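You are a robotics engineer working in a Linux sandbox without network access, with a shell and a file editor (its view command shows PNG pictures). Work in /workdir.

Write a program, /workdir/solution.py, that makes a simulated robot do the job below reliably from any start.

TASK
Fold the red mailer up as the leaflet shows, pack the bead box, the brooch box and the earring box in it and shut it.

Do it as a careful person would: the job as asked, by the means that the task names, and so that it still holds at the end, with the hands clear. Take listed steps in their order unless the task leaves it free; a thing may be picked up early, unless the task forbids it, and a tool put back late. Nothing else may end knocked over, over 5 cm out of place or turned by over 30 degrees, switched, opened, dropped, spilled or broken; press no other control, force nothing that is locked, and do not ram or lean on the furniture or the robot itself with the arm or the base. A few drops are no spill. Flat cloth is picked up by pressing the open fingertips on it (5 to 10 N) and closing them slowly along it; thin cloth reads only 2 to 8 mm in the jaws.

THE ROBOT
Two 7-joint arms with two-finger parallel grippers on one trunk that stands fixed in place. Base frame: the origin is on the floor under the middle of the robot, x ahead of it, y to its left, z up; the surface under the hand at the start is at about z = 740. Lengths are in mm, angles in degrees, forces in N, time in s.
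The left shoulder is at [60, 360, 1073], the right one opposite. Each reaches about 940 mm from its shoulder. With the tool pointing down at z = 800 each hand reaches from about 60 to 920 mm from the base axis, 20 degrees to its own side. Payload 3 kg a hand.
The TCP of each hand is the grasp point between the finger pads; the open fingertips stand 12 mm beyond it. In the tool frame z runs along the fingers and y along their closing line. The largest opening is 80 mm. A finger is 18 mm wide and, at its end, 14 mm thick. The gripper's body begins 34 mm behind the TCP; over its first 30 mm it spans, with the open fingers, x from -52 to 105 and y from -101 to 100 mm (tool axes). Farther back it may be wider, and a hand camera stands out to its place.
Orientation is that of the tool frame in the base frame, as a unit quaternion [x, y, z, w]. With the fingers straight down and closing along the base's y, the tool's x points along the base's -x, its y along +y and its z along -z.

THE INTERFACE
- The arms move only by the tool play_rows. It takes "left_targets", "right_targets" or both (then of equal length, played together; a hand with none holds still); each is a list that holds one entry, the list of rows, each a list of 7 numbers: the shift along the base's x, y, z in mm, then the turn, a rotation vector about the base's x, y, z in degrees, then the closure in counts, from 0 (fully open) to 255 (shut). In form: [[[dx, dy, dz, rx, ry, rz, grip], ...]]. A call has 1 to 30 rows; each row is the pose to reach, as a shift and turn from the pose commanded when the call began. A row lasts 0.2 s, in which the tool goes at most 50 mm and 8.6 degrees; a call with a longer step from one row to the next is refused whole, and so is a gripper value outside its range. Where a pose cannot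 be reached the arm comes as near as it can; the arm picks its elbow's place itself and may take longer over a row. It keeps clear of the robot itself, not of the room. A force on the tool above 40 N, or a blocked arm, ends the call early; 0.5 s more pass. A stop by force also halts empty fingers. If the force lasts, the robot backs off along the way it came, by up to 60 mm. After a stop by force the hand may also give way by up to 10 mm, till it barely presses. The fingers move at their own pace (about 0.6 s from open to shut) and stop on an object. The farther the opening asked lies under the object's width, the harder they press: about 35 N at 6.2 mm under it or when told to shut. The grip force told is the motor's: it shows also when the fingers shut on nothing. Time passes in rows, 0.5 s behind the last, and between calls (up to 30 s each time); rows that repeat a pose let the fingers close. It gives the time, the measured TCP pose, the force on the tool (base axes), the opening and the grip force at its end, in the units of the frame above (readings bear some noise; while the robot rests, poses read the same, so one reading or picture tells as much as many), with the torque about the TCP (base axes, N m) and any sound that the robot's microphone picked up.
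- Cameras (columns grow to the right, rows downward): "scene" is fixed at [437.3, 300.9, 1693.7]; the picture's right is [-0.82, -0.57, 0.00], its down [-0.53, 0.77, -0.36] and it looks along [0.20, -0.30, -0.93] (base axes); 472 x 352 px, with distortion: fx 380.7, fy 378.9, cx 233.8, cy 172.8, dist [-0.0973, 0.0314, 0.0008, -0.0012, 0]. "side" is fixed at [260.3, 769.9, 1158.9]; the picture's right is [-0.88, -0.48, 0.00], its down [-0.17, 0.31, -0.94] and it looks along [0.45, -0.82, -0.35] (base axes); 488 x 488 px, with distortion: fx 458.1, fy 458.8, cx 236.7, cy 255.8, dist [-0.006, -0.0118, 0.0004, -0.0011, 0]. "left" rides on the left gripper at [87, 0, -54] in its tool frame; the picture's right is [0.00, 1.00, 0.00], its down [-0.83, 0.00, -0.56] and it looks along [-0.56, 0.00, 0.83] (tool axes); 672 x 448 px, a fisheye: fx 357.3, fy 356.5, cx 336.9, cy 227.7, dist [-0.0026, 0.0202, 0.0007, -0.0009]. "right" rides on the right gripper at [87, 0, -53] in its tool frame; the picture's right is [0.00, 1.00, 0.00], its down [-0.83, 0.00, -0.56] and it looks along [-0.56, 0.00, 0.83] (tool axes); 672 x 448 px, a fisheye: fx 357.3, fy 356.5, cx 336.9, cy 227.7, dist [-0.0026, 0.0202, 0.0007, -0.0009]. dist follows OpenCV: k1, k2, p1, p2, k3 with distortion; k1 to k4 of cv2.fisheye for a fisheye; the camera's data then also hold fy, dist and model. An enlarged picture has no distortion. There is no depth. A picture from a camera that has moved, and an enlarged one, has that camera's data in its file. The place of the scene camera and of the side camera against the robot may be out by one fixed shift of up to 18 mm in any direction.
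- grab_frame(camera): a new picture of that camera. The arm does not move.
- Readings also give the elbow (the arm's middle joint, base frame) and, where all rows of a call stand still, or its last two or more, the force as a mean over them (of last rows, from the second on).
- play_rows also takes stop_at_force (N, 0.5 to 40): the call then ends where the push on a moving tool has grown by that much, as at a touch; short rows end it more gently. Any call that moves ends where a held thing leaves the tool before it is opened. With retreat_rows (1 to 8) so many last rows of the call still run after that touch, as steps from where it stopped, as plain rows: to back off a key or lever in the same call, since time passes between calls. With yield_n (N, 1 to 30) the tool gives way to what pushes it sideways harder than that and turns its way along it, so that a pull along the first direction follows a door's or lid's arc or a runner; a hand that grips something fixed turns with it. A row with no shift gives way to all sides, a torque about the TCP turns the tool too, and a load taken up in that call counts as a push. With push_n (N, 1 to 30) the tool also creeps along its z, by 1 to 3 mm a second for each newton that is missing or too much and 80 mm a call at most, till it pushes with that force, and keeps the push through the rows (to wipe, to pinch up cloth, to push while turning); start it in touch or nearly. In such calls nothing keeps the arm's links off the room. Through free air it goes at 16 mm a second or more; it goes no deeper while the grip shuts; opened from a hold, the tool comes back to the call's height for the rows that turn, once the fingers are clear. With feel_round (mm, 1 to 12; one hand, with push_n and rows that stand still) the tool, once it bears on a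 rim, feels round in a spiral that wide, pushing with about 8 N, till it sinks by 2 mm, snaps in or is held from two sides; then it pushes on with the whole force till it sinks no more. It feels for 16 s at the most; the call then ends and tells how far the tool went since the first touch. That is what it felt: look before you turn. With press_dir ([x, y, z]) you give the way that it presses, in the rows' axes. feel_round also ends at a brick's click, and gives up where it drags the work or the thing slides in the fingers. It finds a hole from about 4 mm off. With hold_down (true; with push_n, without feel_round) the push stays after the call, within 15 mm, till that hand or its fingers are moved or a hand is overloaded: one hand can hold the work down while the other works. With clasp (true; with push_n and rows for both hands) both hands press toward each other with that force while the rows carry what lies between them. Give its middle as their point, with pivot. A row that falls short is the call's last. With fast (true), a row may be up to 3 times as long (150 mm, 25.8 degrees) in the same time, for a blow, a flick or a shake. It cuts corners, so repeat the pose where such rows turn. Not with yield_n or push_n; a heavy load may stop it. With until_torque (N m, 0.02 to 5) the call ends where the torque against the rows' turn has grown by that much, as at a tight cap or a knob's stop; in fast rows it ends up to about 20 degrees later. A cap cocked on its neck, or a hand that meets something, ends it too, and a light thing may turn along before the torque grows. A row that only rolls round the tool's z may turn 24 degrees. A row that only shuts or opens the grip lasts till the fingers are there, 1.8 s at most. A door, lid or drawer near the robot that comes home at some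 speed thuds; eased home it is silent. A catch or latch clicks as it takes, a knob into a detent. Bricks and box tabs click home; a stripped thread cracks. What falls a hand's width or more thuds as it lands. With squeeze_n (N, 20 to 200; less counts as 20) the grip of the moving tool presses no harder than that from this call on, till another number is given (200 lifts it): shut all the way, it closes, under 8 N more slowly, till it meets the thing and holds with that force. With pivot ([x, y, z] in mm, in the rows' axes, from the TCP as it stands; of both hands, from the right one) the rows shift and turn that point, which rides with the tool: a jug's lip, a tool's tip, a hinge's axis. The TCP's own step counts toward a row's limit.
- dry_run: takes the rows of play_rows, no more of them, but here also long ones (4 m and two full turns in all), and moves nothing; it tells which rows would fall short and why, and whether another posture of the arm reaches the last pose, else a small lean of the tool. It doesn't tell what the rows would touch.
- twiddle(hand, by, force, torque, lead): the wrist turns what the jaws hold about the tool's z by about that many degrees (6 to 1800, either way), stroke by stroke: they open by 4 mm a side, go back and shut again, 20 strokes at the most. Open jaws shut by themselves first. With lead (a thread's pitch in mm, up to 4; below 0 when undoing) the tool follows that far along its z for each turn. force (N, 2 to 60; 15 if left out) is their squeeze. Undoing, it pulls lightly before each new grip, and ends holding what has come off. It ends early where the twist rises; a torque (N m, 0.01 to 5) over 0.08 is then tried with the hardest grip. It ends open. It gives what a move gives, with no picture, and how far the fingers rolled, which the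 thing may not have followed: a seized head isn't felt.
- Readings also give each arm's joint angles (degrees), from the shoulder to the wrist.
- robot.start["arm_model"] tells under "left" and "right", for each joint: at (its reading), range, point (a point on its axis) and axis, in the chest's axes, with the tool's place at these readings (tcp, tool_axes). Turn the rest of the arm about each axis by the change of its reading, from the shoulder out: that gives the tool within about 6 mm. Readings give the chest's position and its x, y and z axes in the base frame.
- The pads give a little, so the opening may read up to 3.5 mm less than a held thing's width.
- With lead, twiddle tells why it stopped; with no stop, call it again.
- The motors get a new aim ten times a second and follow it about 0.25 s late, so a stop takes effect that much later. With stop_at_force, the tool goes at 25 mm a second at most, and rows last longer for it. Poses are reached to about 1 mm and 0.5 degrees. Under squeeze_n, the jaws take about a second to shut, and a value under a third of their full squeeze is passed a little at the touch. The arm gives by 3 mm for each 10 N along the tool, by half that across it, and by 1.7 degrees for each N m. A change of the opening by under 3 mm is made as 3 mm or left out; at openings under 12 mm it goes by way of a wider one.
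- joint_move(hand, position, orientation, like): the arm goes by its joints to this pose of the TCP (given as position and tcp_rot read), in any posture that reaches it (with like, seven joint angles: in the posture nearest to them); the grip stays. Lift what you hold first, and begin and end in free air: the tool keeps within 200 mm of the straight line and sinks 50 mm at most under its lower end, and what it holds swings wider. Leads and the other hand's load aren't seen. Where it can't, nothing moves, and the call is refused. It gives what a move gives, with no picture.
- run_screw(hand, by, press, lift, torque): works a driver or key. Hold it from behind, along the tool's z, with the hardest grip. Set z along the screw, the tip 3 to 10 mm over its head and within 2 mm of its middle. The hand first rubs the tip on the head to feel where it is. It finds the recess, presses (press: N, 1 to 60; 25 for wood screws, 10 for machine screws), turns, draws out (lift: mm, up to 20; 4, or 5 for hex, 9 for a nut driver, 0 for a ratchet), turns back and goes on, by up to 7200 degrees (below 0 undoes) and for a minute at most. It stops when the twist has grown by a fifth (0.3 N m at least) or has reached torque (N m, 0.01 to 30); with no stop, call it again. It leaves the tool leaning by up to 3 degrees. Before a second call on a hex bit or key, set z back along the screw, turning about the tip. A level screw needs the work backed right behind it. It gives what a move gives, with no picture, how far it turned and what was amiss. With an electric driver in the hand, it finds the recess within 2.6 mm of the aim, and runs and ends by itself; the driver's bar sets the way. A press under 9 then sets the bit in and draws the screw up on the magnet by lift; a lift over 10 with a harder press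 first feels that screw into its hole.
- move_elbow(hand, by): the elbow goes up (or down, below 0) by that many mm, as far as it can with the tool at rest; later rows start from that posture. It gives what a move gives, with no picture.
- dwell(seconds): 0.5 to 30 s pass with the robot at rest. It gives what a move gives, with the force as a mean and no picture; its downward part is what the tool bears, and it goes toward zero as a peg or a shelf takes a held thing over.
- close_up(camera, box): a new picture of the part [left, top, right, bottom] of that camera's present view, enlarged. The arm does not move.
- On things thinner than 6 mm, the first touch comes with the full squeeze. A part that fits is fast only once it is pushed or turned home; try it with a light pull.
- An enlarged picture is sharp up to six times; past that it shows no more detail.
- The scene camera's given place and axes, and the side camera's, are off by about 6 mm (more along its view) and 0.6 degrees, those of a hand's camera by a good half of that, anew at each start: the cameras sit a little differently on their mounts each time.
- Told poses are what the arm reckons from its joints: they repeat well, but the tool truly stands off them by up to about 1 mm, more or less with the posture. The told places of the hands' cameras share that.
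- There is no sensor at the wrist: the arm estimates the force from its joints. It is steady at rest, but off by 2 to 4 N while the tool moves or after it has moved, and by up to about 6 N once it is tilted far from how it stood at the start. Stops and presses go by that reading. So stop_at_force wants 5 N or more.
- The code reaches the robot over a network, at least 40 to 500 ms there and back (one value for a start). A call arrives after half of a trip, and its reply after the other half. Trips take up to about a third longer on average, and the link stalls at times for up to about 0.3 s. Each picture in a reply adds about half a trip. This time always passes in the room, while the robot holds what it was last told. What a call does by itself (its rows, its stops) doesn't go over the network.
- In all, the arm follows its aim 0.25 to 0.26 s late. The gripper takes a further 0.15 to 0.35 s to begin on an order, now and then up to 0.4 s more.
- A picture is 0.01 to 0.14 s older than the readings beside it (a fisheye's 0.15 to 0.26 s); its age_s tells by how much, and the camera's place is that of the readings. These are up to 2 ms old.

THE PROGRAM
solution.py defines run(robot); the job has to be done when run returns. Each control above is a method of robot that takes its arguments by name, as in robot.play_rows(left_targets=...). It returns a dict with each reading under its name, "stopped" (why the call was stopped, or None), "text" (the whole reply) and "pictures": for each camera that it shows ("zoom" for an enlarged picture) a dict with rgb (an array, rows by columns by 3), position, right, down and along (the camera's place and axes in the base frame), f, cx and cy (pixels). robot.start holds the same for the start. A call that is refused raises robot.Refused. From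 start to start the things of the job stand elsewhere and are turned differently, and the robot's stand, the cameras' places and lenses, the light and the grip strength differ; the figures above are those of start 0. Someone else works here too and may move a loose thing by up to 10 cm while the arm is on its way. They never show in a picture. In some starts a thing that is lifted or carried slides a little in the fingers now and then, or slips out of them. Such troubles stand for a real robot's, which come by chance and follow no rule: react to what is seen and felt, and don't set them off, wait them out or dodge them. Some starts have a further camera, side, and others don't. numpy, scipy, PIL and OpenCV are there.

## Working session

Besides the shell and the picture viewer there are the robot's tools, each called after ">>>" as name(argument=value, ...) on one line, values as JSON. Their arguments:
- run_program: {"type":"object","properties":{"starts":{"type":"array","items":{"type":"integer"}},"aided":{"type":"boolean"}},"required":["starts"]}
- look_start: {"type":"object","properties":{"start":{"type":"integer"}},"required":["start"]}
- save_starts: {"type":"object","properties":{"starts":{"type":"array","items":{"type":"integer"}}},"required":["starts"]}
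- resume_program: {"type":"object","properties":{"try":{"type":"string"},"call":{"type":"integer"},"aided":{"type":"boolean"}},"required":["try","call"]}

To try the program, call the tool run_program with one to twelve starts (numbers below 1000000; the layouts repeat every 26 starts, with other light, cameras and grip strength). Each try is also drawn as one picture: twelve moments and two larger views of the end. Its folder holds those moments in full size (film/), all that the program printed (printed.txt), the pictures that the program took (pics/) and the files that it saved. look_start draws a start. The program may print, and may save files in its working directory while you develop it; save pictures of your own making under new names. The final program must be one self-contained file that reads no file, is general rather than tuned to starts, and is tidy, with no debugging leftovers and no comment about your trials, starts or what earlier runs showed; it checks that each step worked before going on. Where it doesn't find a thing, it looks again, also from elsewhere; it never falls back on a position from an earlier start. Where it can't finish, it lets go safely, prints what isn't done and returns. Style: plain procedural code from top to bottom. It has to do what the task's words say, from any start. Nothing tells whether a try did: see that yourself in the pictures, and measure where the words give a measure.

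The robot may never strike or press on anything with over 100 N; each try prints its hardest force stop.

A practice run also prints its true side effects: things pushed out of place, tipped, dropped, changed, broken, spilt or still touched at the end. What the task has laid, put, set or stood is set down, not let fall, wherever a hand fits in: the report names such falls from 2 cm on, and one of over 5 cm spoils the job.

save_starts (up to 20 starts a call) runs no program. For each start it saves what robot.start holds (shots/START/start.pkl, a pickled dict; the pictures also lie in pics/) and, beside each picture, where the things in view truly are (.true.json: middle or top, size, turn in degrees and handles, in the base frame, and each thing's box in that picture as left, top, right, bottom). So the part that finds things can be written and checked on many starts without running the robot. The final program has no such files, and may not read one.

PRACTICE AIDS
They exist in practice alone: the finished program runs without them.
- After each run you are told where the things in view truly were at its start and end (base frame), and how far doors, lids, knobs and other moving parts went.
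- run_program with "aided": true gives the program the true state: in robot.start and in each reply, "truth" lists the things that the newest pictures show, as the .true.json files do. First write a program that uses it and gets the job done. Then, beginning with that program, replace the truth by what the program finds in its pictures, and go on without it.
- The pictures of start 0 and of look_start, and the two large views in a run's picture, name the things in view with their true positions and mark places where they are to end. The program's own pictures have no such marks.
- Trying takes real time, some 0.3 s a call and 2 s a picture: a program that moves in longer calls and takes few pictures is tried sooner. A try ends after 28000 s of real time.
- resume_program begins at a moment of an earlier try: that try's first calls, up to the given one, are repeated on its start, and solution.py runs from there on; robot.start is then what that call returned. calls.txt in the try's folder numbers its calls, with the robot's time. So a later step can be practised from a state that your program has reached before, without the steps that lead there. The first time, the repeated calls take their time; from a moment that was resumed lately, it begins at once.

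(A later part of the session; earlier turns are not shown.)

```bash
cd /workdir/dev; cat t1.py; cat l5.py
```

```text
CARD=2.7
U,V,H=np.eye(3)
SIDE={1:'right',-1:'left'}
def sync():
    T=truth(); m=T.get('red mailer')
    if m is None: snap(); T=truth(); m=T['red mailer']
    src=[[0,0]]; dst=[m['centre'][:2]]
    for n,p in(('front wall',(0,-51.5)),('back wall',(0,51.5)),('left outer wall',(-88.3,0)),('right outer wall',(88.3,0))):
        if n in T: src.append(p); dst.append(T[n]['pivot'][:2])
    src=A(src,float); dst=A(dst,float); a=src-src.mean(0); b=dst-dst.mean(0)
    yaw=m['yaw']
    if len(src)>=4:
        y2=np.degrees(np.arctan2((a[:,0]*b[:,1]-a[:,1]*b[:,0]).sum(),(a*b).sum())); yaw=yaw+np.clip((y2-yaw+180)%360-180,-0.5,0.5)
    c=dst.mean(0)-rz(yaw)[:2,:2]@src.mean(0); set_mailer(c,yaw)
def look(): snap(); sync()
def shot(tag,**k):
    if hasattr(type(S['robot']),'shot'): S['robot'].shot(tag,**k)
    elif S.get('pics'): snap('side')
def fingers(p,z,x,side=None,w=0,face=0):
    """pose with the tip (or the face of the finger on that side) at p"""
    R=frame(z,x); off=A([0,0,12.])
    if side is not None: off[1]=np.sign(R[:,1]@A(side,float))*(w/2+face)
    return tip(p,z,x,off)
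def aside(s,pitch,yaw=0):
    """tool axes for a hand that comes from side s, pitched down, yawed toward the front"""
    d=-s*U*cd(yaw)-V*sd(yaw)
    return d*cd(pitch)-H*sd(pitch),d*sd(pitch)+H*cd(pitch)
def std(p,w=0,lean=None,side=None,face=0):
    """hand from above, jaws along u, camera to the front; lean: (toward u, toward v) of the hand, degrees"""
    lu,lv=lean or (0,0); z=-unit([np.tan(np.radians(lu)),np.tan(np.radians(lv)),1])
    return fingers(p,z,-V,side,w,face)
def transit(h,p,R,w=None,high=150):
    p0,R0=S['cmd'][h]; top=TABLE+high
    via(h,[(A([p0[0],p0[1],max(p0[2],top)]),R0),(A([p[0],p[1],max(p[2],top)]),R,w),(p,R)])
def crease(a,r,u,off=0,f=1):
    """point off behind the front (f=-1) or back wall at angle a, r from its crease"""
    return A([u,f*(51.5+r*cd(a)+off*sd(a)),CARD/2+r*sd(a)-off*cd(a)])
def hold(h,uv,z,x,w,n=25,top=CARD,high=150):
    z=unit(z); p=A([uv[0],uv[1],top+7*np.hypot(z[0],z[1])])
    transit(h,*fingers(p+H*30,z,x),w,high); go(h,*fingers(p+H*5,z,x),step=15); f0=Fm(h)[2]; give=0.15*(-H+z*(-z@H)); asked=0
    for k in range(4):
        asked+=0.9*(n-(Fm(h)[2]-f0)); go(h,*fingers(p+give*asked,z,x),step=2)
        if Fm(h)[2]-f0>n-4: break
    st('hold',hands=[h])
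def hold_side(s,n=28): hold(SIDE[s],(s*150,0),*aside(s,52),76,n)
def release(h,up=90,out=(0,0,0)):
    p,R=measured(h); via(h,[(p+H*4,R)],step=3); go(h,p+H*up+M['R']@A(out,float))
def park(s): transit(SIDE[s],*std([s*240,-20,200]),None,200)
def lift_front():
    hold('right',(50,62),*aside(1,55),80)
    at=lambda v,h:fingers([-35,v,h],-H,-U,V,80,14)
    transit('left',*at(-124,6),80); via('left',[at(-124,0.2),at(-119,0.2)],step=2); f0=Fm('left')
    for k in range(14):
        go('left',*at(-118+k,0.2))
        if (f0-Fm('left'))@V>6: break
    st(f'felt{k}',hands=['left']); v0=-118+k
    via('left',[at(v0+63*(1-cd(t))+t/60,0.2+62*sd(t)) for t in(2,4,7,10,15,20,27,34,41,48,55,62)]+[at(-70,55),at(-58,54),at(-46,53)],step=7); st('arc',hands=['left'])
    via('left',[at(-80,55),at(-125,70),at(-125,100)],step=20); release('right'); st('rest')
def grip_front(s,a,u,r=40):
    """pose of the hand from side s that holds the front wall at angle a"""
    return fingers(crease(a,r,u,0,-1),V*cd(a)-H*sd(a),s*U)
def pinch_front(s,a,u):
    h=SIDE[s]; transit(h,*grip_front(s,a,u,85),50); go(h,*grip_front(s,a,u),step=15); go(h,w=0); st('pinched',hands=[h])
def heaved(pose,up,roll):
    """that pose after the mailer is raised and rolled (right side up) about its middle"""
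    Q=rv(M['R']@-V,roll); return M['c']+Q@(pose[0]-M['c'])+H*up,Q@pose[1]
def back_arc(h,angles):
    via(h,[fingers(crease(a,128,106,9+6*sd(a)),*aside(1,np.interp(a,(10,35,90,140),(30,10,10,30)),15*sd(a))) for a in angles],step=14)
def carry(c,yaw,a=58,u=10):
    pinch_front(-1,a,u); p,R=S['cmd']['left']; go('left',p+H*25,step=15)
    set_mailer(c,yaw); out=fingers([190,180,24],*aside(1,30))
    transit('right',*fingers([260,180,60],*aside(1,30)),0)
    p,R=grip_front(-1,a,u); via('left',[(p+H*25,R),heaved((p,R),55,16)],step=20,rstep=5); st('heaved',hands=['left'])
    via('right',[out,fingers([106,180,24],*aside(1,30))],step=25); shot('shelf')
    go('left',p,R,step=12,rstep=4); st('on shelf')
    back_arc('right',(20,35,50,65,80,95,105)); st('B up'); shot('B up')
    back_arc('right',(85,65,45,35)); go('right',*fingers([200,165,90],*aside(1,15))); go('left',w=50); go('left',*grip_front(-1,a,u,100),50); st('let go')
def overfold_back():
    transit('right',*fingers([190,165,80],*aside(1,10)),0); back_arc('right',(35,50,65,80,95,110,125,141)); st('B over',hands=['right']); shot('B over')
    back_arc('right',(120,100,80,60,52)); go('right',*fingers([200,150,110],*aside(1,15))); st('B rest',hands=['right'])
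def overfold_front(rest,u=30,deep=143):
    h='right'; ln=(12,-5)
    edge=lambda a:std(crease(a,63,u,1.4,-1)-V*9-H*19,0,ln)
    at=lambda a,r:std(crease(a,r,u,1.4,-1)+A([0,-7*np.clip((135-a)/35,0,1)*0+0,0])+V*-0+H*0+A([0,-6.5*sd(a),-2*cd(a)]),0,ln)
    transit(h,*std([u,-128,18],0,ln),0,high=120)
    via(h,[edge(a) for a in(rest,60,72,85)]+[at(a,44) for a in(100,112,125,deep)],step=10); st('F over',hands=[h])
    via(h,[at(110,50),at(70,55),std([u,-105,90],0,ln)],step=25); st('F rest',hands=[h])
def ear_point(s,f,a,e,d,r,off):
    """point off behind the ear (side s, front f=-1 or back f=1), d from its crease, r up the wall"""
    up=f*V*cd(a)+H*sd(a); n=-f*V*sd(a)+H*cd(a); out=s*U*sd(e)-n*cd(e)
    return A([s*85,f*51.5,CARD/2])+up*r+(s*U*cd(e)+n*sd(e))*d+out*off
def ear_from_above(s,f,steps):
    h=SIDE[s]
    def at(e,a,d=37,extra=0):
        p=ear_point(s,f,a,e,d,28,1.4+extra); p[2]=np.clip(p[2],24,30)
        return std(p+f*V*7*np.clip((90-e)/25,-1,1),0,(s*24*max(sd(e),0.8),-16*cd(e) if f<0 else -18),-s*U,14)
    p,R=at(*steps[0],extra=14)
    if f>0: transit(h,p+M['R']@(s*U*25-V*10),R,0,110); go(h,p,R,step=15)
    else: transit(h,p,R,0,110)
    via(h,[at(e,a) for e,a in steps],step=10); st('ear',hands=[h]); shot('ear')
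    p,R=at(110,68,extra=5); via(h,[(p,R),(p+H*70-M['R']@V*20*(f>0),R)],step=20); st('ear rest',hands=[h])
def ears(s):
    h=SIDE[s]
    ear_from_above(s,-1,((0,72),(25,78),(50,78),(75,76),(100,70),(120,64),(140,58),(155,54)))
    def at(e,a,extra=0):
        p=ear_point(s,1,a,e,33,36,1.4+extra); p[2]=38
        return fingers(p,*aside(s,24),-V,0,14*np.clip((80-e)/30,0,1))
    p,R=at(0,70,14); transit(h,p+M['R']@U*s*50,R,0,110); go(h,p,R,step=20)
    via(h,[at(e,a) for e,a in((0,74),(25,80),(50,80),(70,78),(82,76))],step=10); st('back ear',hands=[h]); shot('back ear')
    p,R=S['cmd'][h]; go(h,p+M['R']@U*s*70,step=25); st('rest',hands=[h])
    ear_from_above(s,1,((42,74),(60,76),(80,74),(100,70),(120,64),(140,58),(155,54)))
def raise_flap(s,a=75):
    h,g=SIDE[s],SIDE[-s]; u=-s*20
    at=lambda t,r=110:fingers([s*(88.3+r*cd(t)+5*sd(t)),-25,1.35+r*sd(t)-7*cd(t)],*aside(s,np.interp(t,(12,40,90),(30,15,20))))
    pinch_front(-s,a,u); transit(h,*fingers([s*250,-25,26],*aside(s,30)),0)
    p,R=grip_front(-s,a,u); go(g,*heaved((p,R),35,s*9),step=15,rstep=4); st('heaved',hands=[g])
    go(h,*at(17),step=20); shot('under'); go(g,p-H*1.5,R,step=10,rstep=3); st('on shelf')
    via(h,[at(t) for t in(30,45,60,75,85,93)],step=14); st('flap up'); shot('flap up')
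    via(h,[at(70),at(45,125),at(40,165)],step=25); st('flap rest',hands=[h])
def roll(s,v=-14):
    h=SIDE[s]; V2=((-90,10),)
    push=lambda u,hh,w,l:(*std([s*u,v,hh],w,(s*l,0),-s*U,14),w)
    pad=lambda u,hh,w,l:(*std([s*u,v,hh],w,(s*l,0),s*U,0),w)
    transit(h,*push(200,70,0,45)[:2],0,high=170)
    for q in(push(165,75,0,45),push(130,92,10,45),push(105,100,30,45),push(86,102,50,45),push(66,96,55,45),pad(94,50,52,45),pad(90.5,46,50,35),pad(90.5,46,46,18),pad(90.5,46,44,0),pad(90.5,25,40,0)):
        via(h,[q],step=10,rstep=5); st('roll',hands=[h]); shot('roll',views=V2)
    for w in(24,14,6): via(h,[pad(90.2,25,w,0)]*2); st(f'w{w}',hands=[h])
    via(h,[pad(90.2,19,6,0)],step=1.5); st('down',hands=[h]); shot('down',views=V2)
def unclamp(s,v=-14):
    h=SIDE[s]; go(h,*std([s*85,v,25]),36); go(h,*std([s*85,v,130])); st('rolled')
import sim,time,pickle,re,sys
g=sim.load('lib0.py','lib1.py','t1.py'); globals().update(g)
r=sim.Robot((618,-208),-120,ik=True); init(r); mailer_truth(r.start)
lift_front(); sync(); carry((590,-160),-92); sync(); hold_side(-1); overfold_back(); sync(); overfold_front(48); sync(); ears(1); release('left'); park(1)
r.sheet(); pickle.dump((r.state(),S['cmd'],S['grip']),open('A.pkl','wb'))
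```

```bash
cd /workdir/dev; cat sim.py
```

```text
"""rough stand-in for the robot and the mailer, for trying paths"""
import numpy as np, mujoco, cv2, pickle, copy
from scipy.spatial.transform import Rotation as Rot
from scipy.spatial import ConvexHull
import kin
A=np.array; T=2.7
def mir(P): return [(-u,v) for u,v in P]
def rect(u0,u1,v0,v1): return [(u0,v0),(u1,v0),(u1,v1),(u0,v1)]
PAN=[('base',None,None,None,rect(-87,87,-50.3,50.3),0),
 ('front wall','base',(0,-51.5),(-1,0),rect(-84,84,-114.5,-52.8),170),
 ('back wall','base',(0,51.5),(1,0),rect(-84,84,52.8,113.3),170),
 ('lid','back wall',(0,114.6),(1,0),rect(-77,77,115.9,213),154),
 ('tuck flap','lid',(0,214),(1,0),[(-73.5,215.3),(73.5,215.3),(73.5,252),(69,264),(57,271),(-57,271),(-69,264),(-73.5,252)],147)]
ear=[(86.3,54.8),(128,54.8),(132.5,59),(132.5,97.7),(106.5,111.2),(86.3,112.7)]
wing=[(78.3,118),(92,122),(106,130),(118,143),(127,160),(131,175),(132,190),(78.3,210)]
for s,n in((1,'right'),(-1,'left')):
    f=(lambda P:P) if s>0 else mir; ax=(0,-s)
    PAN+=[(n+' front ear','front wall',(85*s,-83),ax,f([(u,-v) for u,v in ear]),58),(n+' back ear','back wall',(85*s,83),ax,f(ear),58),
      (n+' outer wall','base',(88.3*s,0),ax,f(rect(89.6,150.5,-53,53)),106),(n+' wall top',n+' outer wall',(151.3*s,0),ax,f(rect(152,157.5,-49,49)),100),
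      (n+' inner wall',n+' wall top',(158.2*s,0),ax,f([(159,-49),(219.3,-46),(219.3,46),(159,49)]),98),(n+' lid wing','lid',(77*s,164),ax,f(wing),92)]
def box(x0,x1,y0,y1,z0,z1): return [(x,y,z) for x in(x0,x1) for y in(y0,y1) for z in(z0,z1)]
def cyl(r,z0,z1): return [(r*np.cos(a),r*np.sin(a),z) for a in np.arange(12)*np.pi/6 for z in(z0,z1)]
HAND={'body':box(-22,22,-101,101,-34,-40)+box(-31,31,-100,100,-45,-100),'blk':box(-52,-28,-19,19,-43,-85),
 'cam':[(87+a*0.83+b*0.56,y,-54+a*0.56-b*0.83) for a in(-14,14) for b in(0,26) for y in(-15,15)],
 'rod':box(30,36,-4,4,-100,-108)+box(88,94,-4,4,-66,-74),'wrist':cyl(50,-100,-290)}
FING=[(x,y,z) for x,z in((-9,9.5),(9,9.5),(-6.5,12),(6.5,12)) for y in(0,14)]+box(-9,9,0,1,-6,-5)+box(-10.5,10.5,8,25,-25,-40)
from scipy.spatial import cKDTree
CLOUD=[];CN=[]
for n,P in HAND.items():
    P=A(P,float); hl=ConvexHull(P); rg=np.random.default_rng(0)
    for t in hl.simplices:
        ar=np.linalg.norm(np.cross(P[t[1]]-P[t[0]],P[t[2]]-P[t[0]]))/2
        Q=np.vstack([P[t[:1]],rg.dirichlet([1,1,1],int(ar/150)+1)@P[t]]); CLOUD+=list(Q); CN+=[n]*len(Q)
CLOUD=A(CLOUD)
def vs(P): return ' '.join(f'{c/1000:.5f}' for p in P for c in p)
class Refused(Exception): pass
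class Robot:
    Refused=Refused
    def __init__(s,c=(575,-190),yaw=-95,mu=1.0,k=0.22,setf=0.55,peak=0.55,ik=False,boxes=()):
        s.k=k; s.setf=setf; s.peak=peak; s.ik=ik; s.shots=[]; s.worst={}
        assets=''; s.mesh={}
        def mesh(n,P,extra=''):
            nonlocal assets; assets+=f'<mesh name="{n}" vertex="{vs(P)}"/>'; s.mesh[n]=A(P,float); return f'<geom name="{n}" type="mesh" mesh="{n}" {extra}/>'
        def body(p):
            n,par,piv,ax,P,L=p; area=ConvexHull(P).volume
            x=f'<body name="{n}"'+(f' pos="{c[0]/1000} {c[1]/1000} {(740+T/2)/1000}" euler="0 0 {yaw}"><freejoint/>' if par is None else
              f'><joint name="{n}" pos="{piv[0]/1000} {piv[1]/1000} 0" axis="{ax[0]} {ax[1]} 0" stiffness="{k*5.73*L/170}" damping="{0.006*L/170}" frictionloss="{0.008*L/170}" armature="2e-5" range="-60 178"/>')
            x+=mesh(n,[(u,v,z) for u,v in P for z in(-T/2,T/2)],f'mass="{area*0.5e-6}"')
            return x+''.join(body(q) for q in PAN if q[1]==n)+'</body>'
        w=body(PAN[0])
        for h in('left','right'):
            ct=f'contype="2" conaffinity="1" friction="{mu}"'
            w+=f'<body name="{h}0" gravcomp="1"><inertial pos="0 0 0" mass="0.5" diaginertia=".003 .003 .003"/>'+''.join(f'<joint name="{h}{i}" type="slide" axis="{a}" stiffness="6700" damping="130"/>' for i,a in enumerate(('1 0 0','0 1 0','0 0 1')))
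            w+=f'<joint name="{h}b" type="ball" stiffness="34" damping="0.7"/><body name="{h}" gravcomp="1"><inertial pos="0 0 0" mass="0.5" diaginertia=".003 .003 .003"/><joint name="{h}z" type="slide" axis="0 0 1" stiffness="6700" damping="130"/>'
            w+=''.join(mesh(h+' '+n,P,ct) for n,P in HAND.items())
            for sg in(1,-1): w+=f'<body name="{h}f{sg}" gravcomp="1"><joint name="{h}f{sg}" type="slide" axis="0 {sg} 0" damping="60" armature="0.2"/>'+mesh(f'{h} finger{sg}',[(x,y*sg,z) for x,y,z in FING],ct+' mass="0.05"')+''.join(f'<geom name="{h} pad{sg}{x}{z}" type="sphere" size="0.002" pos="{x/1000} {sg*0.0017} {z/1000}" mass="0.001" {ct}/>' for x in(-7,7) for z in(-4,10))+'</body>'
            w+='</body></body>'
        for i,(p,a,sz) in enumerate(boxes):
            w+=f'<body name="box{i}" pos="{p[0]/1000} {p[1]/1000} 0.748" euler="0 0 {a}"><freejoint/>'+mesh(f'box{i}',box(-sz[0]/2,sz[0]/2,-sz[1]/2,sz[1]/2,-8,8),'mass="0.025"')+'</body>'
        act=''.join(f'<position joint="{h}f1" kp="22000" forcerange="-70 70"/>' for h in('left','right'))
        eq=''.join(f'<joint joint1="{h}f1" joint2="{h}f-1" solref="0.002 1"/>' for h in('left','right'))
        xml=f'''<mujoco><option timestep="0.001" integrator="implicitfast" cone="elliptic" impratio="30"><flag multiccd="enable"/></option>
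        <default><geom friction="{min(mu,0.6)}" solref="0.003 1" solimp="0.97 0.995 0.001"/></default><asset>{assets}</asset>
        <worldbody><geom name="table" type="plane" size="2 2 .1" pos="0 0 0.74"/>{w}</worldbody><equality>{eq}</equality><actuator>{act}</actuator></mujoco>'''
        s.m=m=mujoco.MjModel.from_xml_string(xml); s.d=mujoco.MjData(m)
        s.hq=A([m.joint(p[0]).qposadr[0] for p in PAN[1:]]); s.names=[p[0] for p in PAN[1:]]; s.top=np.zeros(len(s.hq)); s.locked={}; s.hj=A([m.joint(p[0]).id for p in PAN[1:]]); s.My=A([p[5] for p in PAN[1:]])*k/170
        s.cmd={'left':(A([533.9,313.6,991.7]),Rot.from_quat([0,1,0,0])),'right':(A([555.,-180.8,995.8]),Rot.from_quat([0,1,0,0]))}
        s.w={'left':80.,'right':80.}; s.wt=dict(s.w); s.q={h:A(kin.AM[h]['at'],float) for h in s.w}
        for h in s.cmd:
            s.aim(h,*s.cmd[h]); a=m.joint(h+'0').qposadr[0]; s.d.qpos[a:a+7]=m.qpos_spring[a:a+7]; s.d.qpos[a+8:a+10]=0.04
        s.d.ctrl[:]=0.04; s.notes=[]; s.run(0.2); s.start=s.reply()
    def aim(s,h,p,R):
        a=s.m.joint(h+'0').qposadr[0]; q=R.as_quat(); s.m.qpos_spring[a:a+3]=p/1000; s.m.qpos_spring[a+3:a+7]=q[[3,0,1,2]]
    def law(s):
        t=np.degrees(s.top); rest=s.setf*np.maximum(0,t-7); t2=np.maximum(t,17)
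        s.m.qpos_spring[s.hq]=np.radians(rest)
        s.m.jnt_stiffness[s.hj]=s.My*(1+s.peak*np.exp(-(t2-17)/30))/np.radians(t2-s.setf*(t2-7))
    def force(s,h):
        a=s.m.joint(h+'0').qposadr[0]; v=s.m.joint(h+'0').dofadr[0]
        return 6700*(s.d.qpos[a:a+3]-s.m.qpos_spring[a:a+3])+130*s.d.qvel[v:v+3]
    def run(s,t,f=None):
        n=int(round(t/0.005)); m,d=s.m,s.d
        for i in range(n):
            if f: f((i+1)/n)
            for j,h in enumerate(('left','right')):
                s.w[h]+=np.clip(s.wt[h]-s.w[h],-0.65,0.65); d.ctrl[j]=s.w[h]/2000
            mujoco.mj_step(m,d,5)
            s.top=np.maximum(s.top,d.qpos[s.hq]); s.law()
            for side in('left','right'):
                ii=[s.names.index(side+n) for n in(' outer wall',' wall top',' inner wall')]; a=np.degrees(d.qpos[s.hq[ii]])
                if side not in s.locked and a[0]>84 and a.sum()>265: s.locked[side]=ii; s.notes.append('click '+side)
                if side in s.locked:
                    m.qpos_spring[s.hq[ii]]=np.pi/2
                    for k in ii: m.jnt_stiffness[m.joint(s.names[k]).id]=3
        for i in range(d.ncon):
            c=d.contact[i]; a,b=m.geom(c.geom1).name,m.geom(c.geom2).name
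            if any(k in a+b for k in(' body',' blk',' cam',' rod',' wrist')):
                F=np.zeros(6); mujoco.mj_contactForce(m,d,i,F); k=a+'/'+b
                if F[0]>0.05: s.worst[k]=max(s.worst.get(k,0),round(F[0],1))
    def gap(s):
        Q=[CLOUD@s.d.body(h).xmat.reshape(3,3).T+s.d.body(h).xpos*1000 for h in('left','right')]
        d,j=cKDTree(Q[0]).query(Q[1],distance_upper_bound=40); i=d.argmin()
        return (d[i]/1000,CN[j[i]],CN[i]) if np.isfinite(d[i]) else (1,)
    def reply(s,stopped=None):
        m,d=s.m,s.d; r={'clock':round(d.time,1),'stopped':stopped,'pictures':{}}
        for h in s.cmd:
            b=d.body(h); r[h+'_position']=b.xpos*1000; r[h+'_tcp_rot']=b.xquat[[1,2,3,0]].copy(); r[h+'_ft_force']=s.force(h)
            r[h+'_grip_width']=float(d.joint(h+'f1').qpos[0]+d.joint(h+'f-1').qpos[0])*1000
        b=d.body('base'); R=b.xmat.reshape(3,3)
        r['truth']=[{'name':'red mailer','centre':b.xpos*1000,'yaw':np.degrees(np.arctan2(R[1,0],R[0,0])),'tilt':int(round(np.degrees(np.arccos(min(1,R[2,2])))))}]
        r['truth']+=[{'name':'red mailer '+n,'now':np.degrees(d.qpos[q]),'pivot':d.joint(n).xanchor*1000} for n,q in zip(s.names,s.hq)]
        if s.worst: s.notes.append('hit '+str({k:float(v) for k,v in s.worst.items()})); s.worst={}
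        r['text']='\n'.join(s.notes+([stopped] if stopped else [])) or 'clock'; s.notes=[]
        return r
    def play_rows(s,left_targets=None,right_targets=None,**kw):
        rows={h:A(v[0]) for h,v in(('left',left_targets),('right',right_targets)) if v}; c0=dict(s.cmd); stop=None; bad={}; near=(1,)
        for i in range(len(next(iter(rows.values())))):
            old=dict(s.cmd); dr={}
            for h,v in rows.items():
                s.cmd[h]=(c0[h][0]+v[i,:3],Rot.from_rotvec(v[i,3:6],degrees=True)*c0[h][1]); s.wt[h]=80*(1-v[i,6]/255)
                dr[h]=(s.cmd[h][1]*old[h][1].inv()).as_rotvec()
                if np.linalg.norm(s.cmd[h][0]-old[h][0])>50.01 or np.linalg.norm(dr[h])>np.radians(24.1): raise Refused('long row')
                if s.ik:
                    s.q[h],e,er,pts=kin.ik(h,s.cmd[h][0],s.cmd[h][1].as_matrix(),s.q[h],10)
                    if e>3 or er>2 or pts[5][2]<800: bad[h]=(round(e),round(er),np.round(s.q[h]).astype(int).tolist(),int(pts[5][2]))
            qs={h:(Rot.from_rotvec(np.outer(np.arange(1,41)/40,dr[h]))*old[h][1]).as_quat()[:,[3,0,1,2]] for h in rows}
            ad={h:s.m.joint(h+'0').qposadr[0] for h in rows}
            def f(t):
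                for h in rows:
                    a=ad[h]; s.m.qpos_spring[a:a+3]=(old[h][0]+t*(s.cmd[h][0]-old[h][0]))/1000; s.m.qpos_spring[a+3:a+7]=qs[h][int(round(t*40))-1]
            s.run(0.2,f); near=min(near,s.gap()) if i%2==0 else near
            for h in s.cmd:
                if np.linalg.norm(s.force(h))>45: stop=f'force {h} row {i} {np.round(s.force(h))}'
            if stop:
                for h in s.cmd: s.cmd[h]=(s.d.body(h).xpos*1000,s.cmd[h][1]); s.aim(h,*s.cmd[h])
                break
        if bad: s.notes.append(f'IK {bad}')
        if near[0]<0.03: s.notes.append(f'hands near {near[0]*1000:.0f} {near[1:]}')
        s.run(0.5); return s.reply(stop)
    def dwell(s,seconds): s.run(min(seconds,1)); return s.reply()
    def preset(s,d):
        for n,a in d.items():
            i=s.names.index(n); s.top[i]=np.radians(a); s.law(); s.d.qpos[s.hq[i]]=s.m.qpos_spring[s.hq[i]]
        s.run(0.3); s.start=s.reply()
    def state(s): return copy.deepcopy((s.d.qpos,s.m.qpos_spring,s.m.jnt_stiffness,s.top,s.locked,s.cmd,s.w,s.wt,s.q))
    def restore(s,x):
        s.d.qpos[:],s.m.qpos_spring[:],s.m.jnt_stiffness[:],s.top,s.locked,s.cmd,s.w,s.wt,s.q=copy.deepcopy(x); s.d.qvel[:]=0; s.run(0.1); s.start=s.reply()
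    def shot(s,tag,views=((-50,28),),focus=(0,20,60),k=0.85,n=360):
        b=s.d.body('base'); Rb=b.xmat.reshape(3,3); yaw=np.degrees(np.arctan2(Rb[1,0],Rb[0,0])); Rm=Rot.from_euler('z',yaw,degrees=True).as_matrix(); c=A([*b.xpos[:2]*1000,740])+Rm@A(focus,float)
        for az,el in views:
            a,e=np.radians(az),np.radians(el); eye=Rm@A([np.cos(a)*np.cos(e),np.sin(a)*np.cos(e),np.sin(e)]); rt=Rm@A([-np.sin(a),np.cos(a),0]); up=np.cross(eye,rt)
            im=np.full((n,n,3),225,np.uint8); zb=np.full((n,n),-1e9); X,Y=np.meshgrid(np.arange(n),np.arange(n))
            for name,P in s.mesh.items():
                bb=s.d.body(s.m.geom(name).bodyid[0]); Q=(P@bb.xmat.reshape(3,3).T+bb.xpos*1000-c)@A([rt,-up,eye]).T*k+[n/2,n/2,0]; hull=ConvexHull(Q)
                col=A((60,60,200) if name in s.names or name=='base' else (60,160,60) if name.startswith('box') else (90,90,90) if 'finger' in name or 'cam' in name or 'blk' in name else (220,190,150) if 'left' in name else (170,220,220))
                for tri,eq in zip(hull.simplices,hull.equations):
                    if eq[2]<0.02: continue
                    mk=np.zeros((n,n),np.uint8); cv2.fillConvexPoly(mk,np.round(Q[tri,:2]*8).astype(np.int32),1,shift=3); mk=mk>0
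                    z=np.minimum(-(eq[0]*X[mk]+eq[1]*Y[mk]+eq[3])/eq[2],Q[tri,2].max()); ok=z>zb[mk]; yy,xx=Y[mk][ok],X[mk][ok]; zb[yy,xx]=z[ok]
                    im[yy,xx]=col*(0.62+0.38*(eq[:3]@[-0.45,-0.7,0.55]))
            cv2.putText(im,tag,(4,14),0,0.5,(0,0,0),1); s.shots.append(im)
    def sheet(s,f='/workdir/v/s.png',per=4):
        I=s.shots+[s.shots[0]*0]*(-len(s.shots)%per); cv2.imwrite(f,np.vstack([np.hstack(I[i:i+per]) for i in range(0,len(I),per)]))
def load(*files):
    g={}
    for f in files: exec(open('/workdir/dev/'+f).read(),g)
    g['log']=print; g['snap']=lambda *a,**k:None; g['cams']=lambda r:None
    return g
```

```bash
cd /workdir; ls v | head -80; ls runs/017_start9 runs/017_start9/film runs/017_start9/pics | head -80; cat dev/s3.py
```

```text
a.png
b.png
c.png
r0.png
s.png
scenes0.png
scenes1.png
runs/017_start9:
calls.txt
film
film.png
log.txt
pics
printed.txt
solution.py

runs/017_start9/film:
00_0s.png
01_11s.png
02_22s.png
03_28s.png
04_35s.png
05_47s.png
06_59s.png
07_71s.png
08_82s.png
09_88s.png
10_101s.png
11_111s.png

runs/017_start9/pics:
035_scene.json
035_scene.png
036_side.json
036_side.png
037_zoom.json
037_zoom.png
046_zoom.json
046_zoom.png
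053_zoom.json
053_zoom.png
058_zoom.json
058_zoom.png
072_zoom.json
072_zoom.png
086_zoom.json
086_zoom.png
094_zoom.json
094_zoom.png
095_right.json
095_right.png
096_zoom.json
096_zoom.png
def std(p,w=0,lean=None,side=None,face=0):
    """hand from above, jaws along u, camera to the front; lean: (toward u, toward v) of the hand, degrees"""
    lu,lv=lean or (0,0); z=-unit([np.tan(np.radians(lu)),np.tan(np.radians(lv)),1])
    return fingers(p,z,-V+z*0,side,w,face)
def transit(h,p,R,w=None,high=190):
    p0,R0=S['cmd'][h]; top=TABLE+high
    up=A([p0[0],p0[1],max(p0[2],top)]); over=A([p[0],p[1],max(p[2],top)])
    via(h,[(up,R0),(over,R,w),(p,R)])
def overfold_front(h,u=30,deep=138,rest=35):
    ln=(np.sign(u)*12,-5)
    edge=lambda a:std(crease(a,63,u,1.4,-1)-V*8-H*20,0,ln)
    at=lambda a,r,off=7:std(crease(a,r,u,off,-1),0,ln)
    transit(h,*std([u,-128,17],0,ln),0,high=120)
    via(h,[edge(a) for a in(rest,rest+12,60,72,85)],step=10); st('F85',hands=[h])
    via(h,[at(a,r) for a,r in((100,43),(112,43),(125,44),(deep+6,44))],step=10); st('F over',hands=[h])
    via(h,[at(110,52),at(80,55,15),std([u,-100,90],0,ln)],step=25); st('F rest',hands=[h])
def ear_point(s,f,a,e,d,r,off):
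    """point off behind the ear (side s, front f=-1 or back f=1), d from its crease, r up the wall"""
    up=f*V*cd(a)+H*sd(a); n=-f*V*sd(a)+H*cd(a); out=s*U*sd(e)-n*cd(e)
    return A([s*85,f*51.5,CARD/2])+up*r+(s*U*cd(e)+n*sd(e))*d+out*off
def front_ear(s,deep=140):
    h=SIDE[s]
    def at(e,a,d=37,extra=0):
        p=ear_point(s,-1,a,e,d,28,1.4+extra); p[2]=np.clip(p[2],24,30)
        return std(p-V*7*np.clip((90-e)/25,-1,1),0,(s*24*max(sd(e),0.8),-16*cd(e)),-s*U,14)
    transit(h,*at(0,72,extra=14),0,high=110)
    via(h,[at(e,a) for e,a in((0,75),(25,80),(50,80),(75,78),(100,72),(120,66),(deep,60))],step=10); st('ear',hands=[h]); shot('ear')
    p,R=at(deep-30,70,extra=5); via(h,[(p,R),(p+H*70,R)],step=20); st('ear rest',hands=[h])
def lift_flap(s):
    h=SIDE[s]; at=lambda u,hh:std([s*u,-28,hh],0,None,-s*U,14)
    transit(h,*at(229,6),0,high=110); via(h,[at(229,0.2),at(223,0.2)],step=2)
    for k in range(5): go(h,*at(222-k,0.2)); st(f'push{222-k}',hands=[h])
    u0=218
    via(h,[at(u0-65*(1-cd(t))-t/40,0.2+64*sd(t)) for t in(2,4,7,10,15,20)],step=7); st('flap20',hands=[h])
    via(h,[at(u0-65*(1-cd(t))-t/40,0.2+64*sd(t)) for t in(27,34,41,48,55,62,70)],step=7); st('flap70',hands=[h]); shot('flap70',views=((-90,10),))
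    via(h,[at(195,52),at(232,50)],step=15); st('flap rest',hands=[h])
def crease_top(s):
    h=SIDE[s]
    def at(b,d,lean): return std([s*(155+d*cd(b)+2*sd(b)),-10,5+d*sd(b)-2*cd(b)],0,(s*lean,0),-s*U,14)
    via(h,[std([s*232,-10,18],0,(s*20,0),-s*U,14),at(35,45,20)]+[at(b,d,20) for b,d in((55,42),(75,40),(95,40),(115,42),(135,44),(155,46),(168,46))],step=12); st('top',hands=[h]); shot('top',views=((-90,10),))
    via(h,[at(130,48,20),at(90,50,20),std([s*200,-10,60],0,(s*20,0),-s*U,14)],step=20); st('top rest',hands=[h]); shot('top rest',views=((-90,10),))
def hold(h,uv,z,x,w,n=25,top=CARD,high=90):
    z=unit(z); p=A([uv[0],uv[1],top+7*np.hypot(z[0],z[1])])
    via(h,[(*fingers(p+H*high,z,x),w),fingers(p+H*5,z,x)]); f0=Fm(h)[2]; give=0.15*(-H+z*(-z@H)); asked=0
    for k in range(4):
        asked+=0.9*(n-(Fm(h)[2]-f0)); go(h,*fingers(p+give*asked,z,x),step=2)
        log('  press',round(asked),np.round(Fm(h)),round(f0),np.round(M['R'].T@(measured(h)[0]-S['cmd'][h][0]),1))
        if Fm(h)[2]-f0>n-3: break
    st('hold',hands=[h])
def hold_side(s,n=28):
    h=SIDE[s]; transit(h,*fingers([s*150,0,60],*aside(s,52)),76,high=150); hold(h,(s*150,0),*aside(s,52),76,n,high=50)
def flap_point(a,b,d):
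    """(u, height) of the inner wall's outer face, d from its crease; outer wall at a, inner wall at b to the table"""
    m=(a+b)/2
    return A([88.3+63*cd(a)+6.9*cd(m)+d*cd(b)+1.4*sd(b),1.35+63*sd(a)+6.9*sd(m)+d*sd(b)-1.4*cd(b)])
def roll(s,v=-14,E=((8,50),(15,64),(26,85),(35,107)),P=((45,128,34,20,20),(52,145,38,56,40)),
         Q=((128,35,52,45),(112,41,46,45),(100,45,46,45),(90.5,46,48,45),(90.5,46,46,22),(90.5,46,44,0)),lean=8):
    h=SIDE[s]; V2=((-90,10),)
    push=lambda q,w,l=lean:(*std([s*q[0],v,q[1]],w,(s*l,0),-s*U,14),w)
    edge=lambda a,b:push(flap_point(a,b,61)+[8-lean/2,-30],0)
    via(h,[push((232,40),0),push((228,14),0),edge(3,38)],step=15)
    via(h,[edge(*ab) for ab in E],step=10); st(f'edge',hands=[h])
    for a,b,d,w,l in P: via(h,[push(flap_point(a,b,d),w,l)],step=8,rstep=5); st(f'p{a},{b}',hands=[h])
    for u,hh,w,l in Q:
        via(h,[(*std([s*u,v,hh],w,(s*l,0),s*U,0),w)],step=6,rstep=5); st(f'q{u},{l}',hands=[h])
def clamp(s,v=-14):
    h=SIDE[s]; V2=((-90,10),)
    pad=lambda u,hh,w:(*std([s*u,v,hh],w,None,s*U,0),w)
    for u,hh,w in((90.5,24,40),(90.5,24,24),(90,24,14),(90,24,6)):
        go(h,*pad(u,hh,w),step=8); st(f'r{u},{hh},{w}',hands=[h])
    shot('clamp',views=V2)
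    go(h,*std([s*85,v,24],36),36); go(h,*std([s*85,v,130],36)); st('rolled')
```

View /workdir/start0/pics/000_scene.png

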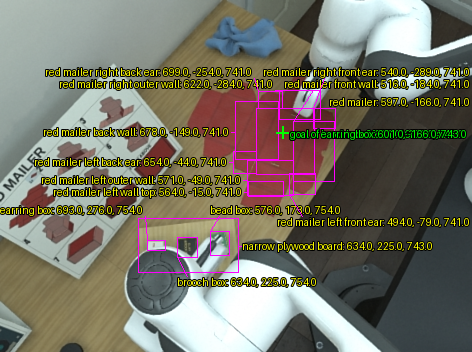

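View /workdir/runs/017_start9/film.png

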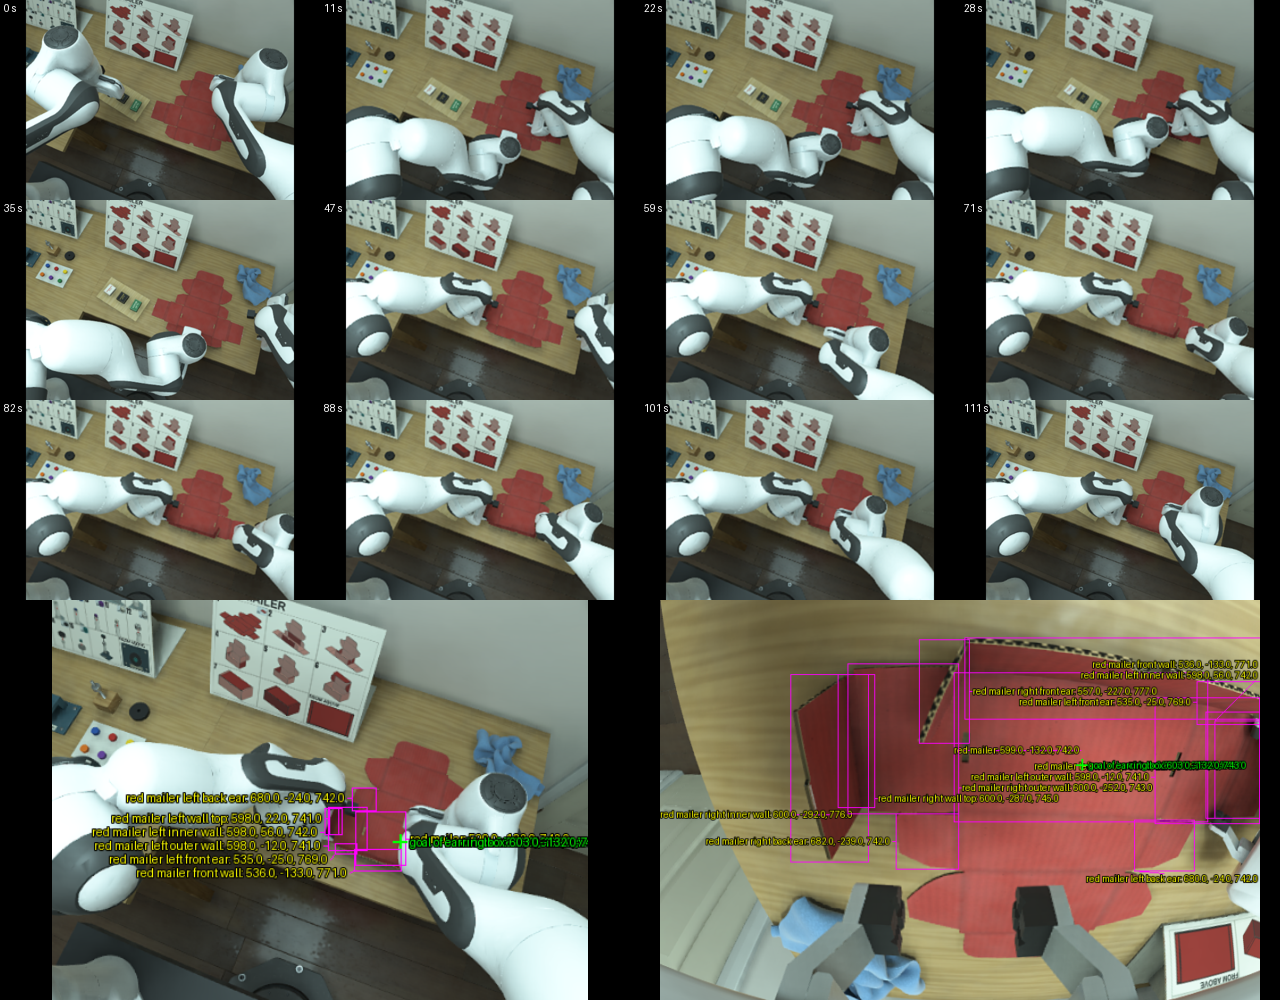

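```bash
cd /workdir; cat runs/017_start9/log.txt | cut -c1-200; cat shots/9/pics/000_scene.true.json | head -c 3500
```

```text
  press 25 [-5. -5. 16.] -1 [-1.2  0.4  7.1]
  press 35 [-6. -7. 21.] -1 [-2.   0.4  9.5]
  press 41 [-8. -9. 25.] -1 [-2.1  0.7 10.9]
hold t48 l:-149,1,8 F-8,-9,25 w77  M1,-0,2 y-89 F=33
F85 t55 r:30,-67,44 F-1,-4,1 w0  M0,2,1 y-89 F=82
F over t57 r:30,-21,33 F0,-8,2 w0  M1,8,2 y-87 F=136
F rest t59 r:31,-101,89 F-2,0,-1 w0  M1,7,2 y-87 F=68
ear t65 r:71,-36,25 F2,1,1 w0  M-0,-0,2 y-87 F=66 Rfe=149
ear rest t66 r:91,-21,94 F-2,1,-1 w0  M-0,-0,2 y-87 F=63 Rfe=76
push222 t72 r:237,-28,1 F2,-2,3 w0  M0,0,2 y-88 F=63 Rfe=76
push221 t73 r:236,-28,1 F3,-1,3 w0  M0,0,2 y-88 F=63 Rfe=76
push220 t74 r:235,-28,1 F2,-2,3 w0  M0,0,2 y-88 F=63 Rfe=76
push219 t74 r:234,-28,1 F2,-2,3 w0  M0,0,2 y-88 F=63 Rfe=76
push218 t75 r:233,-28,0 F3,-2,3 w0  M0,0,2 y-88 F=63 Rfe=76
flap20 t77 r:230,-28,22 F5,-1,-2 w0  M0,-1,2 y-88 F=63 Rfe=76 Ro=4 Rt=6 Ri=6
flap70 t81 r:188,-28,62 F3,-1,3 w0  M0,-1,2 y-88 F=63 Rfe=76 Rt=17 Ri=58
flap rest t82 r:246,-28,50 F-3,-1,-0 w0  M0,-1,2 y-88 F=63 Rfe=76 Rt=5 Ri=26
edge t88 r:143,-14,70 F1,-0,-1 w0  M0,-1,6 y-88 F=63 Rfe=75 Ro=15 Rt=19 Ri=86
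p45,128 t90 r:136,-14,72 F2,1,0 w20  M0,-1,9 y-88 F=63 Rfe=75 Ro=18 Rt=17 Ri=99
p52,145 t91 r:128,-14,54 F1,1,0 w56  M0,-1,2 y-88 F=63 Rfe=75 Ro=6 Rt=13 Ri=92
q128,45 t92 r:111,-14,53 F5,1,2 w53  M0,-1,2 y-88 F=63 Rfe=75 Ro=8 Rt=17 Ri=127
q112,45 t94 r:96,-14,57 F3,0,1 w46  M0,-1,2 y-88 F=63 Rfe=75 Ro=8 Rt=15 Ri=132
q100,45 t95 r:84,-14,61 F3,2,1 w46  M0,-1,2 y-88 F=63 Rfe=75 Ro=8 Rt=14 Ri=134
q90.5,45 t97 r:74,-13,64 F3,3,3 w49  M0,-1,2 y-88 F=62 Rfe=80 Ro=8 Rt=14 Ri=136
q90.5,22 t98 r:70,-14,55 F-0,1,2 w46  M0,-1,2 y-88 F=60 Rfe=76 Ro=5 Rt=13 Ri=134
q90.5,0 t100 r:68,-14,46 F-2,-0,-1 w43  M0,-1,2 y-88 F=60 Rfe=76 Rt=6 Ri=77
r90.5,24,40 t103 r:72,-11,28 F1,6,6 w41  M-0,-7,2 y-90 F=83 Rfe=73 Rt=6 Ri=77
r90.5,24,24 t104 r:80,-11,26 F-1,5,3 w25  M-0,-7,2 y-90 F=84 Rfe=72 Rt=6 Ri=77
r90,24,14 t105 r:83,-11,27 F-1,4,3 w14  M1,-7,2 y-90 F=84 Rfe=74 Rt=6 Ri=77
r90,24,6 t107 r:87,-11,26 F-2,4,3 w7  M1,-8,2 y-90 F=85 Rfe=74 Rt=6 Ri=77
rolled t110 l:-149,0,8 F-4,-2,23 w77 r:85,-13,130 F-1,-1,-1 w37  M-0,-7,2 y-90 F=68 Rfe=66 Rt=6 Ri=77
end t110 l:-149,0,8 F-4,-2,23 w77 r:85,-13,130 F-1,-1,-1 w37  M-0,-7,2 y-90 F=68 Rfe=66 Rt=6 Ri=77
{"time_s": 0.0, "things": [{"name": "red mailer", "centre": [593.0, -130.0, 741.0], "size": [176.0, 103.0, 3.0], "yaw": -87.0, "tilt": 0, "foot_top_z": [740.0, 743.0], "box": [265, 188, 337, 243]}, {"name": "bead box", "centre": [564.0, 173.0, 754.0], "size": [55.0, 36.0, 16.0], "yaw": 173.0, "tilt": 0, "foot_top_z": [746.0, 762.0], "box": [182, 175, 204, 198]}, {"name": "red mailer inside", "top": [597.0, -130.0, 743.0], "size": [132.0, 76.0], "yaw": -87.0}, {"name": "brooch box", "centre": [580.0, 250.0, 754.0], "size": [46.0, 46.0, 16.0], "yaw": 168.0, "tilt": 0, "foot_top_z": [746.0, 762.0], "box": [159, 163, 182, 183]}, {"name": "earring box", "centre":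 [596.0, 326.0, 754.0], "size": [50.0, 40.0, 16.0], "yaw": 164.0, "tilt": 0, "foot_top_z": [746.0, 762.0]}, {"name": "red mailer right back ear", "centre": [680.0, -234.0, 741.0], "handles": [[677.0, -251.0, 741.0]], "moves": "turns", "axis": [-1.0, -0.05, 0.0], "pivot": [681.0, -211.0, 741.0], "now": 0.0, "shut_open": [90.0, 0.0]}, {"name": "red mailer right outer wall", "centre": [599.0, -250.0, 741.0], "moves": "turns", "axis": [-1.0, -0.05, 0.0], "pivot": [598.0, -218.0, 741.0], "now": -0.0, "shut_open": [90.0, 0.0], "box": [329, 206, 355, 250]}, {"name": "red mailer back wall", "centre": [677.0, -126.0, 741.0], "moves": "turns", "axis": [0.05, -1.0, 0.0], "pivot": [645.0, -128.0, 741.0], "now": -0.0, "shut_open": [90.0, 0.0], "box": [276, 168, 337, 207]}, {"name": "red mailer right wall top", "centre": [601.0, -285.0, 741.0], "moves": "turns", "axis": [-1.0, -0.05, 0.0], "pivot": [601.0, -281.0, 741.0], "now": -0.0, "shut_open": [90.0, 0.0], "box": [352, 235, 357, 249]}, {"name": "red mailer right inner wall", "centre": [603.0, -319.0, 741.0], "handles": [[604.0, -342.0, 741.0]], "moves": "turns", "axis": [-1.0, -0.05, 0.0], "pivot": [601.0, -288.0, 741.0], "now": -0.0, "shut_open": [90.0, 0.0], "box": [354, 239, 364, 252]}, {"name": "red mailer right lid wing", "centre": [762.0, -222.0, 741.0], "handles": [[773.0, -245.0, 741.0]], "moves": "turns", "axis": [-1.0, -0.05, 0.0], "pivot": [760.0, -199.0, 741.0], "now": 0.0, "shut_open": [90.0, 0.0]}, {"name": "red mailer right front ear", "centre": [517.0, -242.0, 741.0], "handles": [[522.0, -258.0, 741.0]], "moves": "turns", "axis": [-1.0, -0.05, 0.0], "pivot": [514.0, -219.0, 741.0], "now": -0.0, "shut_open": [90.0, 0.0], "box": [323, 243, 344, 266]}, {"name": "red mailer lid", "centre": [758.0, -122.0, 741.0], "moves":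 "turns", "axis": [0.05, -1.0, 0.0], "pivot": [708.0, -125.0, 741.0], "now": -0.0, "shut_open": [90.0, 0.0], "box": [285, 139, 329, 181]}, {"name": "red mailer front wall", "centre": [511.0, -134.0, 741.0], "moves": "turns", "axis": [-0.05, 1.0, 0.0], "pivot": [542.0, -133.0, 741.0], "now": 0.0, "shut_open": [90.0, 0.0], "box": [260, 223, 328, 265]}, {"name": "red mailer left back ear", "centre": [670.0, -19.0, 741.0], "handles": [[665.0, -2.0, 741.0]], "moves": "turns", "axis": [1.0, 0.05, 0.0], "pivot": [673.0, -41.0, 741.0], "now": 0.0, "shut_open": [90.0, 0.0], "box": [261, 168, 282, 188]}, {"name": "red mailer left outer wall", "centre": [588.0, -10.0, 741.0], "moves": "turns", "axis": [1.0, 0.05, 0.0], "pivot": [589.0, -42.0, 741.0], "now": -0.0, "shut_open": [90.0, 0.0], "box": [243, 181, 276, 223]}]}
```

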